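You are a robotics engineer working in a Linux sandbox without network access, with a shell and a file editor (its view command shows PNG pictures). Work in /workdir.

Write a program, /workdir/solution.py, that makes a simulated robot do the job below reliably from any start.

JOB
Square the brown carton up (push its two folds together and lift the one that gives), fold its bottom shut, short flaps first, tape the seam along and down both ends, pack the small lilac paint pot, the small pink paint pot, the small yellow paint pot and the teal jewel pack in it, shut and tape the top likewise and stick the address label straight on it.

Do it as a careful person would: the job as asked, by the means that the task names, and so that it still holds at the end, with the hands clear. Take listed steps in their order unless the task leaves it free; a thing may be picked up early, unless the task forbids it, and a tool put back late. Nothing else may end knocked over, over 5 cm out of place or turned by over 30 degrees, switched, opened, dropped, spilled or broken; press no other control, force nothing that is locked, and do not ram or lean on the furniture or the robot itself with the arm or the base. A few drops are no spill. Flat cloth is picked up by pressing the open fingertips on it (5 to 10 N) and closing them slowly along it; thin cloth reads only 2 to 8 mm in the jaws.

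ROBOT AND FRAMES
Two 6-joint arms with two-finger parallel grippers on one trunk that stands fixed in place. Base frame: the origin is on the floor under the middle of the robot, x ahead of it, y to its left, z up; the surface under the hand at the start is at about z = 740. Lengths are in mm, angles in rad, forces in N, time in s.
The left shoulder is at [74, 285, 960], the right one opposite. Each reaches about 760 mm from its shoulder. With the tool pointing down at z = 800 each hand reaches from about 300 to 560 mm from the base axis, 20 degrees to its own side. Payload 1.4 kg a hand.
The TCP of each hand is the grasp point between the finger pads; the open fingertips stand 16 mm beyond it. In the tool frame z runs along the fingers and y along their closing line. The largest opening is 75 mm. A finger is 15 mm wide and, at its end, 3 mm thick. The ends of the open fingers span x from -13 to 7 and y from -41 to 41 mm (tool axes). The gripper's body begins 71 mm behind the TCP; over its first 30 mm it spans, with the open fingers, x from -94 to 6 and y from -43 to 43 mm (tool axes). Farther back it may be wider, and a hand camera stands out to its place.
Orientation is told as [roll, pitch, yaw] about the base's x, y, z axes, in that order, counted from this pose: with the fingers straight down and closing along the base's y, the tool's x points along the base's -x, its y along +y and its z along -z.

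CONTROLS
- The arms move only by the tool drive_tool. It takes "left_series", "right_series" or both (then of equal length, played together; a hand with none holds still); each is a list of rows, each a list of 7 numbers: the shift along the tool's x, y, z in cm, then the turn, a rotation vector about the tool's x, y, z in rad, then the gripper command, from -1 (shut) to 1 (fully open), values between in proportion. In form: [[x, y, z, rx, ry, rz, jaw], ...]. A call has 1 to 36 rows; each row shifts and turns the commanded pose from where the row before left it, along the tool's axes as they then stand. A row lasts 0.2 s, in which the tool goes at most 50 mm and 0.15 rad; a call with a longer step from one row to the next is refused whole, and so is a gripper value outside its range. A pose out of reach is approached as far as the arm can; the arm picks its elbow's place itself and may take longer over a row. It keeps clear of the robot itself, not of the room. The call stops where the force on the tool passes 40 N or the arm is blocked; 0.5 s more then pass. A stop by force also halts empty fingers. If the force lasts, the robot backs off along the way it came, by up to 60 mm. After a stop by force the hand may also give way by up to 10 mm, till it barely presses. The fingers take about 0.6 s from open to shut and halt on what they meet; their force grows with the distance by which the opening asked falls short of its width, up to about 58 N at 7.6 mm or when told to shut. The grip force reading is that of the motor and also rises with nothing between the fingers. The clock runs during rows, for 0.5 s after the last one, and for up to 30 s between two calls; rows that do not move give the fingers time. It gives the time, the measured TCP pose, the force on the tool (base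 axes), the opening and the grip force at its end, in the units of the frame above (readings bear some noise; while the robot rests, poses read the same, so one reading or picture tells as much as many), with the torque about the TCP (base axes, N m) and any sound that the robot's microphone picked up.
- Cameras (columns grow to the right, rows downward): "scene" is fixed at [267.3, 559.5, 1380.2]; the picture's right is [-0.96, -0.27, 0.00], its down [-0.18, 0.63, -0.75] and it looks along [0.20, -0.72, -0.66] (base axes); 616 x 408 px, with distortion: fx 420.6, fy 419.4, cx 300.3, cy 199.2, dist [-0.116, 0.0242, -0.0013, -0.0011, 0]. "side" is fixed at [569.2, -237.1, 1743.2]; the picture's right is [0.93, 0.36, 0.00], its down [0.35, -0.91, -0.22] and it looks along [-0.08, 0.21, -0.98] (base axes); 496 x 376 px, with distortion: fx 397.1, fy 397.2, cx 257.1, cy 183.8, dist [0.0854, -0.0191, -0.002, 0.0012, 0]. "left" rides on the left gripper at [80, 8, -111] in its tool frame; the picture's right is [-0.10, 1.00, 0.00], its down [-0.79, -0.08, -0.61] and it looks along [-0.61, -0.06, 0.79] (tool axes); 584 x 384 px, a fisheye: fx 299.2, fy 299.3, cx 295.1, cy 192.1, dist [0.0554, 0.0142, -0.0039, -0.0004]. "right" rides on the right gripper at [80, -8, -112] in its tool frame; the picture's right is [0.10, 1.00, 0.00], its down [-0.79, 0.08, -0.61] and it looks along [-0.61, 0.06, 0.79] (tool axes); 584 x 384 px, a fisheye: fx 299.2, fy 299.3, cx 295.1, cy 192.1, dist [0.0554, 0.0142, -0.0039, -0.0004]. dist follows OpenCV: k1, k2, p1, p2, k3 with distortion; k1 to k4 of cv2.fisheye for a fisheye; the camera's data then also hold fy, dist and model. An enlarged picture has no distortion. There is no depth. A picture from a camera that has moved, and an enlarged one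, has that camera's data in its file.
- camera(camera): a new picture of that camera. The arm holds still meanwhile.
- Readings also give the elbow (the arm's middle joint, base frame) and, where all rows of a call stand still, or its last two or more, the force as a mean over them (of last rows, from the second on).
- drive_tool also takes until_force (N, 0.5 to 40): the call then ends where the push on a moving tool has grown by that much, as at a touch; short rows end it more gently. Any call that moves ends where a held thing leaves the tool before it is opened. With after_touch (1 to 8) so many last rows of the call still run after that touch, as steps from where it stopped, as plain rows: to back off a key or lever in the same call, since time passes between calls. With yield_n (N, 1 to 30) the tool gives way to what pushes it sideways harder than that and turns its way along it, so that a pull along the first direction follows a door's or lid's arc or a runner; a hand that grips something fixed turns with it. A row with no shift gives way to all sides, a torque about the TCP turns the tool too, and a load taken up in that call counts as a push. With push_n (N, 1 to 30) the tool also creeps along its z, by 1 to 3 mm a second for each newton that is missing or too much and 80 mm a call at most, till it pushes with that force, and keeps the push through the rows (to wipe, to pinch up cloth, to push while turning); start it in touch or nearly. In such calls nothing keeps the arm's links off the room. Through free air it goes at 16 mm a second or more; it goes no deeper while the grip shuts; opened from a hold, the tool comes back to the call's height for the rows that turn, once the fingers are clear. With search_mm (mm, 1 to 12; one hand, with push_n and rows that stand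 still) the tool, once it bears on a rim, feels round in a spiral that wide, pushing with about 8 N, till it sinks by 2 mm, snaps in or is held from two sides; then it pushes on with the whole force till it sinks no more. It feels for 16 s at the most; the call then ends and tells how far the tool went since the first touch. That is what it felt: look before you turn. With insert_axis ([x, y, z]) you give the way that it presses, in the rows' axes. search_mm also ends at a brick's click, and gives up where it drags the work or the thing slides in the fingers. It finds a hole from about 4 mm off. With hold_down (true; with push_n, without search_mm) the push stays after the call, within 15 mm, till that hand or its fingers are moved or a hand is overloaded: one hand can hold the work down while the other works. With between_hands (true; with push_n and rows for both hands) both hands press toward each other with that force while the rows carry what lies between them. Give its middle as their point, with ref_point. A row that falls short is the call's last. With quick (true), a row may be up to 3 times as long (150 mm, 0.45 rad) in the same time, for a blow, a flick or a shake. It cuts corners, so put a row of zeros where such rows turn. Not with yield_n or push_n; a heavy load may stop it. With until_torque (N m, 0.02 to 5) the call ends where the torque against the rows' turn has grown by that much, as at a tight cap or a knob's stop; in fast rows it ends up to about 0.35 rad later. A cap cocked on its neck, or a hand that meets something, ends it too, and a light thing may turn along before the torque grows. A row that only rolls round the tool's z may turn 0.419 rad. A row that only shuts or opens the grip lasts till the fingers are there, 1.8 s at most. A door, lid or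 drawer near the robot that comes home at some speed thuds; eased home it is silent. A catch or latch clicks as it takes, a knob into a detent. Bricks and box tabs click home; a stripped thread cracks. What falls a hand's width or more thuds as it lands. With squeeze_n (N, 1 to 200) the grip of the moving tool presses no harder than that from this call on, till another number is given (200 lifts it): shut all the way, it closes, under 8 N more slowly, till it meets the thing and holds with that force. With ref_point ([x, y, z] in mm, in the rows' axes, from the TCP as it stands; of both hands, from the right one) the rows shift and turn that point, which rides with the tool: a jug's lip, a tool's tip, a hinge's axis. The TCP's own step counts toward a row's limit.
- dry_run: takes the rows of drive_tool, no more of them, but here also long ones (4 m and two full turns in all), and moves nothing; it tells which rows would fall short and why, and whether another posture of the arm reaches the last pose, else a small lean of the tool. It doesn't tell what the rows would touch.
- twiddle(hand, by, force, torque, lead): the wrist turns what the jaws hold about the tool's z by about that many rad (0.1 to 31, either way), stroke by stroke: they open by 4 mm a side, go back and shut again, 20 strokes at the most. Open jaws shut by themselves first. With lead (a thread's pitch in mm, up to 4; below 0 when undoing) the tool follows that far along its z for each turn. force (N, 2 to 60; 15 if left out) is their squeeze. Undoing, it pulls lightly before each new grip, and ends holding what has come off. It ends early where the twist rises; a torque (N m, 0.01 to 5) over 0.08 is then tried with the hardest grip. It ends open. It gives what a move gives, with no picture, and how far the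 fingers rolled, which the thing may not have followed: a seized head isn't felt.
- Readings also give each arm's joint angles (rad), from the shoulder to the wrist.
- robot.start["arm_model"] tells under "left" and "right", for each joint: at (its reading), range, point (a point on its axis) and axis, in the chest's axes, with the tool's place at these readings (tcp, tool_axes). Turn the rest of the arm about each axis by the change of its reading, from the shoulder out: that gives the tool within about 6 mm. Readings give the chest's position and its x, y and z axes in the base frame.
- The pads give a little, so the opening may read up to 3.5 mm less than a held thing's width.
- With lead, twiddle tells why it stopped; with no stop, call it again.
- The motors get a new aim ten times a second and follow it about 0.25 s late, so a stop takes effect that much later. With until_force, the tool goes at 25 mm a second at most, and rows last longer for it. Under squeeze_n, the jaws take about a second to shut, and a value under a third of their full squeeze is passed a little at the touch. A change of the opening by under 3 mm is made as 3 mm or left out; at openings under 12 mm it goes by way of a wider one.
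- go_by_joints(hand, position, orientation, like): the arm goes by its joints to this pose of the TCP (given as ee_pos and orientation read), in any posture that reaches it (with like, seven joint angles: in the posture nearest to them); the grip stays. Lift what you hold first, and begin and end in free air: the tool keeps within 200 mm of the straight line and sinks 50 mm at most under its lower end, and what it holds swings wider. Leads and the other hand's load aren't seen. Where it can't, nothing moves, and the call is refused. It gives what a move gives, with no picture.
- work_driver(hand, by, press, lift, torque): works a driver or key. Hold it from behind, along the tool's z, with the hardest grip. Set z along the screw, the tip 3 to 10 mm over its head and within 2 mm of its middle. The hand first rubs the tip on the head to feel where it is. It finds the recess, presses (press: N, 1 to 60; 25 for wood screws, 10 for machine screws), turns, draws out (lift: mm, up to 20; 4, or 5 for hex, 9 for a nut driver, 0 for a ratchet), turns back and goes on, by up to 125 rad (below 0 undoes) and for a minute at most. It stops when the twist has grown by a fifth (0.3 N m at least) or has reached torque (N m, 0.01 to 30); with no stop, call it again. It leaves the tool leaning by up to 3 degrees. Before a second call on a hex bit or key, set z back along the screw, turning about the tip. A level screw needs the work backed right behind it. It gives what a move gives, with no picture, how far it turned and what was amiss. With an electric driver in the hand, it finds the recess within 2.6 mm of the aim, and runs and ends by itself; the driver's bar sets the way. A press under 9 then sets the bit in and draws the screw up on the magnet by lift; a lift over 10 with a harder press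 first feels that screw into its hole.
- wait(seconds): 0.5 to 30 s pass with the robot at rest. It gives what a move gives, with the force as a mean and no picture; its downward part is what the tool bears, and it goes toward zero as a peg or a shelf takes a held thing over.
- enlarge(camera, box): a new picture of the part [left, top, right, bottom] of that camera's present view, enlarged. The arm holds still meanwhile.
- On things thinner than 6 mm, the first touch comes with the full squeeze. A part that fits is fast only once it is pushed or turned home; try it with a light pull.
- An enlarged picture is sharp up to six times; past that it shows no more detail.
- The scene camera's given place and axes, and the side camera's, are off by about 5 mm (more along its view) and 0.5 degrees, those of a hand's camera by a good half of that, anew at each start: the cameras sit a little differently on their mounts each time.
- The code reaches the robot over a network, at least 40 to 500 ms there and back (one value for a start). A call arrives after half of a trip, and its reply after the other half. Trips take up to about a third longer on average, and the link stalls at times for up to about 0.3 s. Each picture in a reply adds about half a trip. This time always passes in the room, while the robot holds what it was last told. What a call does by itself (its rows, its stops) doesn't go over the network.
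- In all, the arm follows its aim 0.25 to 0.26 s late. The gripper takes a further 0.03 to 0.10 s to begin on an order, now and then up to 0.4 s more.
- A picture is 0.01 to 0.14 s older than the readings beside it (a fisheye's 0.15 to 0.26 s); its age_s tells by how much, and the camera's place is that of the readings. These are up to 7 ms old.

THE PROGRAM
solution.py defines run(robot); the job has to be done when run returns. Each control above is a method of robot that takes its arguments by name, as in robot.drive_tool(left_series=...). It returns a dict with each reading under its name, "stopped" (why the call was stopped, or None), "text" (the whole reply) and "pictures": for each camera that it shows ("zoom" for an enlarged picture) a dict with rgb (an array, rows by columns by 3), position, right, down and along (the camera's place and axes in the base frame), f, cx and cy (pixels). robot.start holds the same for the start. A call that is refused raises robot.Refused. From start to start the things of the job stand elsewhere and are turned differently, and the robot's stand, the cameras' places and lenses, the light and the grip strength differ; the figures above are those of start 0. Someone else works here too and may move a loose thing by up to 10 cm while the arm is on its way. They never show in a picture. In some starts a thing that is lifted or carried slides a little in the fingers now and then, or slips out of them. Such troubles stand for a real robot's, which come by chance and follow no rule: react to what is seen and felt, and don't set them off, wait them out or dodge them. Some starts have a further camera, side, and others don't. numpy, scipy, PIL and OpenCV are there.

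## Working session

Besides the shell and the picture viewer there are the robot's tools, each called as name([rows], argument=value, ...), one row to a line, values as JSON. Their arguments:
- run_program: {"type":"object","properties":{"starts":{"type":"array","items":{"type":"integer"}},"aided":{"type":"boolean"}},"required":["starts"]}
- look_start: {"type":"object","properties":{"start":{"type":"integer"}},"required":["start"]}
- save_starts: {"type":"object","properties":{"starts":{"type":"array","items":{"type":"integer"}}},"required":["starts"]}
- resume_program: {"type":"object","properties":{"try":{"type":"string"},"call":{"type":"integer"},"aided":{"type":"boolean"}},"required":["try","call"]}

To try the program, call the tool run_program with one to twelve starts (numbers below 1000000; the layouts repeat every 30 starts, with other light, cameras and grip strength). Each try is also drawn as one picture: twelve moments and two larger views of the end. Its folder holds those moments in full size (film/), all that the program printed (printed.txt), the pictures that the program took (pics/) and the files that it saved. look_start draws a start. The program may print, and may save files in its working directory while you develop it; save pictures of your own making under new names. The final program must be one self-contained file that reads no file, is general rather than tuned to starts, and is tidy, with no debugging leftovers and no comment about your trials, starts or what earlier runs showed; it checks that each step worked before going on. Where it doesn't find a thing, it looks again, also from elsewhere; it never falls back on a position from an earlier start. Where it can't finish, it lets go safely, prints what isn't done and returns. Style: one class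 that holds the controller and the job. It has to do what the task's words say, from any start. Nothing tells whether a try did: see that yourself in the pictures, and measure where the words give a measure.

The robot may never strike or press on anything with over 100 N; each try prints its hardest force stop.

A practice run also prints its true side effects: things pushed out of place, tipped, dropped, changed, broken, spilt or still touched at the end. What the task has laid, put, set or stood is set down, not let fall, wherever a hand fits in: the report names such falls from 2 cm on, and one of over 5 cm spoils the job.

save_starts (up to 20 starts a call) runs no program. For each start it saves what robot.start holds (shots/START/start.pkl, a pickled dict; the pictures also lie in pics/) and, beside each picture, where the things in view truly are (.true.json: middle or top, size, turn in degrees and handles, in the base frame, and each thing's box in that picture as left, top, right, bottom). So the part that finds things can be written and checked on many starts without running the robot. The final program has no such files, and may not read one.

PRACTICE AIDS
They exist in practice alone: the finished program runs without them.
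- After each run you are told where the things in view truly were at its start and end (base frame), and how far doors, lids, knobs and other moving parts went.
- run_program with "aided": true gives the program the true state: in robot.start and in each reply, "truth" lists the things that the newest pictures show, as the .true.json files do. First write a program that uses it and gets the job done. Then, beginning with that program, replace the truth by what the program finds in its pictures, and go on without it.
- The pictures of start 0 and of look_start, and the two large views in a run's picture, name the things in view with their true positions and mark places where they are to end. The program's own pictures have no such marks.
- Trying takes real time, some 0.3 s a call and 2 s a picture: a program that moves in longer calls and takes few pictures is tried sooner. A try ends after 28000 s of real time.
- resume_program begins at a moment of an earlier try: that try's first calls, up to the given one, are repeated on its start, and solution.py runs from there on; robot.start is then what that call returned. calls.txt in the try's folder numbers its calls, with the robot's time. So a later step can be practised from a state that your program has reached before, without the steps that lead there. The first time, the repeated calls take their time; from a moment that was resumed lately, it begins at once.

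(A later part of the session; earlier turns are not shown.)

```bash
cd /workdir; cat src/m_job.py src/z_run.py src/f_plan.py
```

```text
    # ------------------------------------------------------------ the whole job

    def prepare(self):
        """Calibrate the arms and cameras, and find everything."""
        if self.table is None or not self.places:
            self.begin()
            shots = self.survey()
            self.swing_to(**PARK)
            self.calibrate(shots)
            self.map_table(shots)
        for name in ('blank', 'tape gun', 'label', *GOODS):
            if name not in self.places:
                self.seek(name)
        self.gun_home = self.places['tape gun']

    def withdraw(self):
        """Stop pressing, set down what the hands hold, and take them clear."""
        self.move(**dict.fromkeys(HANDS, Way(force=STILL)), hold=2)
        if self.cargo['left'] is not None:
            self.stand_by('right')
            self.lay_gun(self.gun_rest or self.gun_home)
        if self.held:
            self.set_down()
        for h in HANDS:
            self.stand_by(h)

    def work(self):
        """Do the steps in turn; after a setback, withdraw and take the step up again where it stands."""
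        steps = {'find the things': self.prepare,
                 'square the carton up': self.erect,
                 'shut and tape the bottom': lambda: self.close('bottom', self.turning(), 50),
                 'turn the carton over': self.flip,
                 'pack the goods': self.pack,
                 'shut and tape the top': lambda: self.close('top', self.labelling()),
                 'stick the label on': self.stick_label,
                 'put the tape gun back': self.return_gun}
        undone = []
        for what, step in steps.items():
            if undone and (step != self.return_gun or self.gun_rest is None) or not self.persist(what, step):
                undone.append(what)
        self.cargo['right'] = self.cargo['right'] if self.held else None
        self.persist('take the hands clear', self.withdraw)
        print('Not done: ' + ', '.join(undone) if undone else 'The parcel is packed, taped and labelled.')

    def persist(self, what, step, tries=3):
        for _ in range(tries):
            try:
                if self.upset:
                    self.withdraw()
                self.upset = False
                step()
                return True
            except Exception as trouble:
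                print(f'Trying to {what}: {trouble}')
                self.upset = True
        return False


def run(robot):
    Packer(robot).work()
    # ------------------------------------------------------------ planning
    # A recipe gives, for a hand and a style, some legs: lists of ways in the frame of the thing worked on.
    # A task holds a recipe and the styles to choose from for each hand that takes part.

    def styled(self, hand, place, recipe, styles, ignore, floor=-math.inf):
        """The legs of the first style that leaves a hand ample room, or else of the best, and that room."""
        best = None
        for style in styles:
            legs = [carried(place, leg) for leg in recipe(hand, *style)]
            value = self.ease(hand, sum(legs, []), ignore, floor)
            if value > floor:
                best, floor = legs, value
            if floor >= AMPLE:
                break
        return best, floor

    def rehearse(self, name, place, tasks, ignore=(), floor=-math.inf):
        """The least room that some tasks leave with the thing at that place, and the spheres that the arms pass."""
        least, passed = math.inf, [NOTHING]
        for task in tasks:
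            for h, (recipe, styles) in task.items():
                legs, value = self.styled(h, place, recipe, styles, (name, 'table', *HANDS, *ignore), floor)
                if legs is None:
                    return floor, None
                least = min(least, value)
                passed += [self.spheres(h, self.solve(h, way)[0], way) for way in sum(legs, [])]
        return least, np.vstack(passed)

    @staticmethod
    def on_the_way(name, start, end, sweep, count=5):
        """The blocks of a thing at some places between two; at the last it also sweeps so far ahead."""
        change = np.r_[(end.at - start.at)[:2], end.yaw - start.yaw, np.zeros(len(start.shape))]
        way = [blocks_of(name, nudged(start, change * share)) for share in np.linspace(0, 1, count + int(abs(change[2]) / 25))]
        return way[:-1] + [way[-1] + blocks_of(name, end._replace(at=end.at + sweep * heading(end.yaw))) * (sweep > 0)]

    def in_the_way(self, passed, blocks):
        """Those of the goods that stand in the way of some spheres and blocks, the nearest first."""
        names = [name for name in GOODS if name in self.things and
                 min(room(passed, self.things[name]).min(), room(shell(self.things[name]), blocks).min(initial=99)) < 10]
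        return sorted(names, key=lambda name: norm(self.middle(name) - BASE['right']))

    def footing(self, place, feet):
        """How far the points on which a thing has to rest lie inside the table's edges."""
        return self.inset(place.at + feet @ turn('z', place.yaw).T).min()

    def passage(self, name, end, fixtures, feet):
        """The room that a thing has on its way to a place, and its first stop: that place, or one clear of an obstacle."""
        def room_between(a, b):
            first, *rest = (room(np.c_[at + own[:, :3] @ turn('z', yaw).T, own[:, 3]], fixtures)
                            for at, yaw in zip(np.linspace(a.at, b.at, 14), np.linspace(a.yaw, b.yaw, 14)))
            return AMPLE + 2 * (np.min(rest, 0) - np.minimum(first, 14)).min()

        now = self.places[name]
        own = shell(blocks_of(name, now._replace(at=STILL, yaw=0)), 8)
        best = room_between(now, end), end
        for shift, yaw in itertools.product(np.vstack([(0, 0), ring(45, count=8), ring(85, count=8)]), (end.yaw, now.yaw)):
            stop = now._replace(at=now.at + vec(*shift, 0), yaw=yaw)
            if best[0] < AMPLE - 6 and self.footing(stop, feet) > -10 and room_between(now, stop) > AMPLE - 2:
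                best = max(best, (min(AMPLE, room_between(stop, end)) - 4, stop), key=lambda way: way[0])
        return best

    def choose_station(self, name, ideal, swings, tasks, feet, sweep, bonus, reach=150):
        """A place near the ideal one at which a thing stands firm and the tasks can be done, and the first stop on the way."""
        now = self.places[name]
        fixtures = [CHEST] + [b for other, blocks in self.things.items() if other not in (name, *GOODS) for b in blocks]
        steps = np.arange(-reach, reach + 1, 25)
        wishes = [(math.hypot(x, y, 3 * swing), now._replace(at=ideal.at + vec(x, y, 0), yaw=ideal.yaw + swing))
                  for x, y, swing in itertools.product(steps, steps, swings) if math.hypot(x, y) <= reach]
        if min(swings) - 8 < now.yaw - ideal.yaw < max(swings) + 8:
            wishes.append((math.hypot(norm(now.at - ideal.at), 3 * (now.yaw - ideal.yaw)) - bonus, now))
        best, least = None, 600
        for cost, place in sorted(wishes, key=lambda wish: wish[0]):
            floor = AMPLE - (least - cost) / 15
            value = min(AMPLE, self.footing(place, feet))
            if value > floor:
                way = self.on_the_way(name, now, place, sweep)
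                value = min(value, room(shell(way[-1]), fixtures).min() + 5)
            if value > floor:
                left, passed = self.rehearse(name, place, tasks, GOODS, floor)
                value = min(value, left)
            if value > floor:
                left, stop = self.passage(name, place, fixtures, feet)
                cost += 15 * (AMPLE - min(value, left)) + 50 * len(self.in_the_way(passed, sum(way, [])))
                if cost < least:
                    best, least = (place, stop), cost
        if best is None:
            raise Trouble(f'there is no room on the table to work on the {name}')
        return best

    def approach(self, name, task, ignore=()):
        """Take the hands to the start of a task and look again from there; returns each hand's legs."""
        for _ in range(4):
            place, plan = self.places[name], {}
            for h, (recipe, choice) in task.items():
                plan[h], value = self.styled(h, place, recipe, choice, (name, 'table', *HANDS, *ignore))
                if value < -15:
                    raise Trouble(f'the {h} hand cannot get at the {name}')
            for h in HANDS:
                if h not in task and self.cargo[h] is None:
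                    self.stand_by(h)
            try:
                self.travel(hold=4, **{h: legs[0][0] for h, legs in plan.items()})
            except HeldUp:
                self.locate(name, [h for h in HANDS if self.cargo[h] is None])
                continue
            now = self.track(self.pictures_of(self.middle(name)), name)
            if now is None:
                now = self.inspect(name, [h for h in HANDS if self.cargo[h] is None])
                if norm(now.at - place.at) < 8 and abs(now.yaw - place.yaw) < 4:
                    self.travel(**{h: legs[0][0] for h, legs in plan.items()})
            self.note(name, now)
            if norm(now.at - place.at) < 8 and abs(now.yaw - place.yaw) < 4:
                return self.moved_along(plan, place, now)
        raise Trouble(f'the {name} does not stay put')

    @staticmethod
    def moved_along(plan, old, new):
        change = Place(new.at - turn('z', new.yaw - old.yaw) @ old.at, new.yaw - old.yaw)
        return {h: [carried(change, leg) for leg in legs] for h, legs in plan.items()}

    def follow(self, plan, leg, hands=HANDS, **options):
        """Play one leg of a plan."""
        return self.move(**{h: legs[leg] for h, legs in plan.items() if h in hands}, **options)
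```

```bash
cd /workdir; cat src/a_math.py src/b_const.py
```

```text
"""Erects, tapes, packs and labels a slotted carton with two soft six-joint arms.

Lengths are in mm, forces in N; angles are in rad unless they go through deg(), turn() or aim().
Poses are (position, rotation) pairs in the true base frame: the arms' joint offsets and flex are
measured with the hand cameras at the start and are taken out in the motion layer.
"""
import contextlib
import itertools
import math
from collections import namedtuple

import cv2
import numpy as np
from scipy import ndimage, optimize, sparse, spatial
from scipy.spatial.transform import Rotation

# ---------------------------------------------------------------- geometry

deg = math.radians


def vec(*v):
    return np.array(v if len(v) > 1 else v[0], float)


def norm(v):
    return np.linalg.norm(v, axis=-1)


def unit(v):
    return vec(v) / norm(vec(v))[..., None]


def rot(v):
    return Rotation.from_rotvec(vec(v)).as_matrix()


def rot_vector(R):
    return Rotation.from_matrix(R).as_rotvec()


def turn(axis, degrees):
    """Rotation about the x, y or z axis."""
    c, s = math.cos(deg(degrees)), math.sin(deg(degrees))
    return vec({'x': [[1, 0, 0], [0, c, -s], [0, s, c]], 'y': [[c, 0, s], [0, 1, 0], [-s, 0, c]],
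                'z': [[c, -s, 0], [s, c, 0], [0, 0, 1]]}[axis])


def heading(degrees):
    return vec(math.cos(deg(degrees)), math.sin(deg(degrees)), 0)


def bearing(v):
    return math.degrees(math.atan2(v[1], v[0]))


def wrap(degrees, period=360):
    return (degrees + period / 2) % period - period / 2


def skew(v):
    return np.cross(np.eye(3), v[..., None, :])


UP = vec(0, 0, 1)
FINGERS_DOWN = np.diag([-1., 1, -1])


def aim(azimuth, tilt, roll=0):
    """Tool axes with the fingers tilted from straight down toward the azimuth."""
    return turn('z', azimuth) @ turn('y', -tilt) @ FINGERS_DOWN @ turn('z', roll)


def lean(azimuth, sideways, tilt):
    """Like aim(), with the fingers also leaning to the left of the azimuth."""
    return turn('z', azimuth) @ turn('x', sideways) @ aim(0, tilt)


# ---------------------------------------------------------------- the arms

HANDS = ('left', 'right')
SIDE = {'left': 1, 'right': -1}
BASE = {h: vec(60, 300 * SIDE[h], 960) for h in HANDS}
Q_MIN = vec(-2.583, -1.536, 0.035, -1.536, 0.035, -2.059)
Q_MAX = vec(3.019, 2.059, 3.054, 1.536, 3.107, 2.059)
GAIN = vec(80, 80, 80, 10, 10, 10)                      # servo stiffness, N m / rad
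FRICTION = vec(.007, .016, .018, .015, .012, .009)      # rad by which a joint trails its aim
FLEX = np.radians([.03, .03, .03, .3, .3, .3])          # rad / N m that the readings miss
PLAY = deg(.22)                                         # backlash, taken up by the load
LINK_TO_TOOL = vec([[0, 0, 1], [0, 1, 0], [-1, 0, 0]])
Chain = namedtuple('Chain', 'p R origins axes')
Way = namedtuple('Way', 'p R jaw force cargo', defaults=[None] * 5)


def chain(hand, q):
    """Forward kinematics: the tool pose, and a point and the axis of each joint."""
    s, d = -SIDE[hand], np.degrees(q)
    base = BASE[hand]
    R1 = turn('z', s * d[0])
    shoulder = base + R1 @ vec(20, 0, 0)
    elbow = shoulder + R1 @ turn('y', d[1]) @ vec(0, 0, 264)
    wrist = elbow + R1 @ turn('y', d[1] + d[2] - 90) @ vec(245, 0, 60)
    R4 = R1 @ turn('y', d[1] + d[2] + d[3] - 90)
    swivel = wrist + R4 @ vec(74, 0, 0)
    R6 = R4 @ turn('z', s * (90 - d[4])) @ turn('x', s * d[5])
    return Chain(swivel + R6 @ vec(166.3, 0, -44), R6 @ LINK_TO_TOOL,
                 vec(base, shoulder, elbow, wrist, swivel, swivel),
                 vec(s * UP, R1[:, 1], R1[:, 1], R1[:, 1], -s * R4[:, 2], s * R6[:, 0]))


def inverse(hand, p, R):
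    """Inverse kinematics: the joints and their margin to the limits (negative if out of reach)."""
    s = -SIDE[hand]
    w = p + R @ vec(-44, 0, -166.3) - BASE[hand]
    yaw = math.atan2(w[1], w[0])
    M = turn('z', -math.degrees(yaw)) @ R @ LINK_TO_TOOL.T
    pitch = math.atan2(-M[2, 0], M[0, 0])
    pitch += 2 * math.pi * (pitch < -math.pi / 2)
    x, z = math.hypot(w[0], w[1]) - 20 - 74 * math.cos(pitch), w[2] + 74 * math.sin(pitch)
    span, upper, fore = math.hypot(x, z), 264, math.hypot(245, 60)
    lean = math.atan2(x, z) - math.acos(min(1, (upper ** 2 + span ** 2 - fore ** 2) / (2 * upper * span)))
    droop = math.atan2(upper * math.cos(lean) - z, x - upper * math.sin(lean)) + math.atan2(60, 245)
    q = vec(s * yaw, lean, droop - lean + math.pi / 2, pitch - droop,
            math.pi / 2 - s * math.asin(max(-1, min(1, M[1, 0]))), s * math.atan2(-M[1, 2], M[1, 1]))
    return q, min((q - Q_MIN).min(), (Q_MAX - q).min(), (upper + fore - span) / 100)


def joint_torque(c, point, force, joints=6):
    """Torques (N m) with which the first joints exert a force at a point."""
    return (c.axes * np.cross(point - c.origins, force)).sum(1) / 1000 * (np.arange(6) < joints)


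def own_weight(c):
    o = c.origins
    masses = (((o[1] + o[2]) / 2, 14.4, 2), ((o[2] + o[3]) / 2, 9.6, 3), (o[4], 8.5, 4),
              (c.p + c.R @ vec(-27, 0, -98), 8.3, 6))
    return sum(joint_torque(c, point, weight * UP, joints) for point, weight, joints in masses)


def beads(radius, *corners, gap=18):
    """Spheres (x, y, z, radius) strung along a line through the corners."""
    points = np.vstack([np.linspace(a, b, 2 + int(norm(vec(b) - vec(a)) / gap))[:-1]
                        for a, b in zip(corners, corners[1:])] + [corners[-1]])
    return np.c_[points, np.full(len(points), radius)]


FINGER = np.vstack([beads(1, (6, 1.5, 15), (6, 8, -10), (6, 29, -50), (-50, 29, -50), (-3, 1.5, 15)),
                    beads(1, (-3, 1.5, 15), (-50, 1.5, -35), (-94, 1.5, -49), (-94, 14, -55))])
PALM = np.vstack([beads(12, (-5, 34, -74), (-83, 34, -74), (-83, -34, -74), (-5, -34, -74), (-5, 34, -74)),
                  beads(15, (-80, 0, -74), (-80, 0, -102)), beads(30, (-46, 0, -100), (-46, 0, -175), gap=30),
                  beads(6, (0, 0, -122), (70, 0, -122), gap=10), beads(16, (86, -6, -123), (86, 6, -123))])
ARM = vec([48] * 6 + [50, 54, 44] + [34] * 5 + [38] * 3 + [32] * 2)     # radii of spheres along the upper arm, the forearm and the wrist


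def gripper(jaw, cargo=None):
    """Spheres that cover a hand with what it holds, in tool axes."""
    finger = FINGER + vec(0, jaw / 2, 0, 0)
    return np.vstack([finger, finger * vec(1, -1, 1, 1), PALM] + ([] if cargo is None else [cargo]))


def body(c, jaw, cargo=None):
    """Spheres that cover a hand and then its arm."""
    hand = gripper(jaw, cargo)
    o, axis = c.origins, np.cross(c.origins[4] - c.origins[3], c.axes[3]) / 74
    share, fork = np.arange(8)[:, None] / 7, o[2] + (o[3] - o[2]) * .08 + np.cross(o[3] - o[2], c.axes[2]) * .22
    arm = np.vstack([o[1] + (o[2] - o[1]) * share[:6], o[2], fork + (o[3] - fork) * share,
                     (o[3] + o[4]) / 2 + axis * 20, o[4], o[4] + axis * 45, o[4] + axis * 70])
    return np.vstack([np.c_[c.p + hand[:, :3] @ c.R.T, hand[:, 3]], np.c_[arm, ARM]])


def apart(some, others):
    """How far two sets of spheres keep off each other."""
    return (spatial.distance.cdist(some[:, :3], others[:, :3]) - some[:, 3:] - others[:, 3]).min()


Block = namedtuple('Block', 'centre R half')


def block(origin, R, low, high):
    return Block(origin + R @ (vec(low) + vec(high)) / 2, R, (vec(high) - vec(low)) / 2)


def clearance(spheres, thing):
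    """How far each sphere keeps off a block."""
    beyond = abs((spheres[..., :3] - thing.centre) @ thing.R) - thing.half
    return norm(np.maximum(beyond, 0)) + np.minimum(beyond.max(-1), 0) - spheres[..., 3]


def room(spheres, blocks):
    """How far some spheres keep off each of some blocks."""
    if not blocks or not len(spheres):
        return np.full(len(blocks), math.inf)
    centre, R, half = (np.array(part) for part in zip(*blocks))
    beyond = abs((spheres[:, :3] - centre[:, None]) @ R) - half[:, None]
    outside = np.maximum(beyond, 0)
    return (np.sqrt((outside * outside).sum(-1)) + np.minimum(beyond.max(-1), 0) - spheres[:, 3]).min(1)


def shell(blocks, gap=25):
    """Points, as spheres without a radius, all round some blocks."""
    rings = [(b, [(x, y, z) * b.half for x, y in ((1, 1), (1, -1), (-1, -1), (-1, 1), (1, 1))])
             for b in blocks for z in (-.9, 0, 1)]
    return np.vstack([np.c_[b.centre + ring[:, :3] @ b.R.T, ring[:, 3]]
                      for b, corners in rings for ring in [beads(0, *corners, gap=gap)]])


# ---------------------------------------------------------------- pictures

TABLE = 740.0


View = namedtuple('View', 'name rgb at R f centre dist fisheye tint', defaults=[None])


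def make_view(name, pic):
    return View(name, pic['rgb'], vec(pic['position']), np.c_[pic['right'], pic['down'], pic['along']],
                vec(pic['f'], pic.get('fy', pic['f'])), vec(pic['cx'], pic['cy']),
                vec(pic.get('dist', np.zeros(5))), pic.get('model') == 'fisheye')


def distort(d, xy):
    x, y = xy[..., 0], xy[..., 1]
    r2 = np.minimum(x * x + y * y, 2)
    k = 1 + r2 * (d[0] + r2 * (d[1] + r2 * d[4]))
    return np.stack([x * k + 2 * d[2] * x * y + d[3] * (r2 + 2 * x * x),
                     y * k + d[2] * (r2 + 2 * y * y) + 2 * d[3] * x * y], -1)


def bulge(d, angle):
    a2 = np.minimum(angle * angle, 2.5)
    return 1 + a2 * (d[0] + a2 * (d[1] + a2 * (d[2] + a2 * d[3])))


def project(view, points):
    """Pixels of points (any leading shape)."""
    v = (vec(points) - view.at) @ view.R
    if view.fisheye:
        r = norm(v[..., :2]) + 1e-9
        angle = np.arctan2(r, v[..., 2])
        xy = v[..., :2] * (angle * bulge(view.dist, angle) / r)[..., None]
    else:
        xy = distort(view.dist, np.clip(v[..., :2] / np.maximum(v[..., 2:], 1), -3, 3))
    return view.centre + view.f * xy


def sight(view, pixels):
    """Unit rays of pixels in the camera's axes."""
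    xy = (vec(pixels) - view.centre) / view.f
    if view.fisheye:
        angle = r = norm(xy) + 1e-9
        for _ in range(10):
            angle = r / bulge(view.dist, angle)
        return np.concatenate([xy * (np.sin(angle) / r)[..., None], np.cos(angle)[..., None]], -1)
    plain = xy
    for _ in range(15):
        plain = plain + xy - distort(view.dist, plain)
    return unit(np.concatenate([plain, np.ones_like(plain[..., :1])], -1))


def grid(origin, across, down, width, height):
    """Points of a raster on a plane, as rows by columns by 3."""
    u, v = np.meshgrid(np.arange(int(width)), np.arange(int(height)))
    return origin + u[..., None] * across + v[..., None] * down


def lookup(image, pixels, mode=cv2.INTER_LINEAR):
    return cv2.remap(image, pixels.astype(np.float32), None, mode)


def disc(radius):
    return cv2.getStructuringElement(cv2.MORPH_ELLIPSE, (2 * radius + 1,) * 2)


# ---------------------------------------------------------------- hands and things

GOODS = ('lilac pot', 'pink pot', 'yellow pot', 'jewel pack')
OPEN = 75.0
FINGERTIPS = vec([7, -38.5, 15.3], [7, 38.5, 15.3])     # as a hand camera sees the open ones
TIP_CORNERS = vec([(x, y, 16) for x in (-4, 7) for y in (-2.5, 2.5)])
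CHEST = block(np.zeros(3), np.eye(3), (-200, -440, 780), (168, 440, 865))
SHOULDER = {h: block(BASE[h], np.eye(3), (-52, -52, -100), (52, 52, 70)) for h in HANDS}
PARK = {h: Way(vec(215, 385 * SIDE[h], 1020), aim(0, 12)) for h in HANDS}
SURVEY = {
    'left': [[.43, .52, 1.35, .71, 2.29, -.28], [.65, -.37, 2.29, .6, 2.1, -1.39],
             [.18, .41, 2.66, -1.34, 1.64, -1.84], [-.17, -.12, 1.73, 1.08, 1.18, .99],
             [.74, -.3, 2.6, .19, 2.13, 1.3], [-.15, .57, 2.24, -.96, .66, 1.5],
             [-.41, -.43, 2.53, .67, .66, -.94], [-.28, .81, 1.29, .96, .31, -.84]],
    'right': [[-.17, .23, 2.06, .7, .53, .36], [.07, .01, 2.75, -.88, .53, 1.69],
              [.59, -.4, 2.08, .74, 1.48, 1.54], [0, 1, .95, 1.09, .37, .18],
              [-.43, -.14, 2.86, -.68, .49, -1.89], [.83, -.01, 2.78, -.66, 2.13, -1.55],
              [-.12, -.2, 1.81, 1.11, 1.12, -1.8], [.4, .47, 1.1, .95, 1.68, -.52]]}
# Spread of the errors: shift and turn of a fixed camera or an arm's base; for an arm also its
# joint offsets and the shift and turn of its camera.
HAND_SPREAD = vec([6] * 3 + [.008, .008, .002] + [.015] * 3 + [.04] * 3 + [3] * 3 + [.005] * 3)
FIXED_SPREAD = vec([7] * 3 + [.009] * 3)


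WORK = vec(400, 20)                                     # where both arms work best
PACKING = vec(380, -40)                                 # where the right hand gets upright into the carton
STILL = np.zeros(3)
NOTHING = np.zeros((0, 4))
SLACK = 8                                               # by which the blank slides up to the left fingertip
LABEL_ASIDE = -30                                       # from the seam to the label's middle
AMPLE = 14                                              # mm of room that are enough for any move


def tip_at(point, R, force=STILL, jaw=0):
    return Way(vec(point) - 16 * R[:, 2], R, jaw, vec(force))


def touch(point, R, toward, force=STILL, jaw=0):
    """The way whose fingertip bears on a face at the point, coming at it along toward."""
    weight = np.exp(TIP_CORNERS @ (toward @ R) / 1.5)
    return Way(vec(point) - R @ (weight @ TIP_CORNERS / weight.sum()), R, jaw, vec(force))


def shifted(way, shift, **changes):
    return way._replace(p=way.p + shift, **changes)


def carried(place, ways):
    """Ways given in a thing's frame, in the base frame."""
    G = turn('z', place.yaw)
    return [way._replace(p=place.at + G @ way.p, R=G @ way.R, force=G @ way.force) for way in ways]


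def towed(way, start, end, drag=0):
    """Ways that take a hand along with a thing from one place to another, in the frame of the first."""
    shift, swing = (end.at - start.at) @ turn('z', start.yaw), end.yaw - start.yaw
    ways = [carried(Place(shift * share, swing * share), [way])[0] for share in np.linspace(0, 1, 5)]
    return [w._replace(force=w.force + drag * unit(ways[-1].p - way.p + 1e-6)) for w in ways]


def hinged(inward, angle):
    """For a flap folded inward by an angle: the direction from its hinge to its edge, and that of folding on."""
    sin, cos = math.sin(deg(angle)), math.cos(deg(angle))
    return inward * sin + UP * cos, inward * cos - UP * sin


def beside(R, out):
    """Whether a shut hand with its fingertip on a wall keeps clear of that wall."""
    spheres = gripper(0)
    points = (spheres[:, :3] - 16 * UP) @ R.T
    return (points @ out - spheres[:, 3] + 7 > .12 * norm(points)).all()


class Trouble(Exception):
    """A step cannot be done."""


class HeldUp(Trouble):
    """An arm does not get to where it should go."""
```

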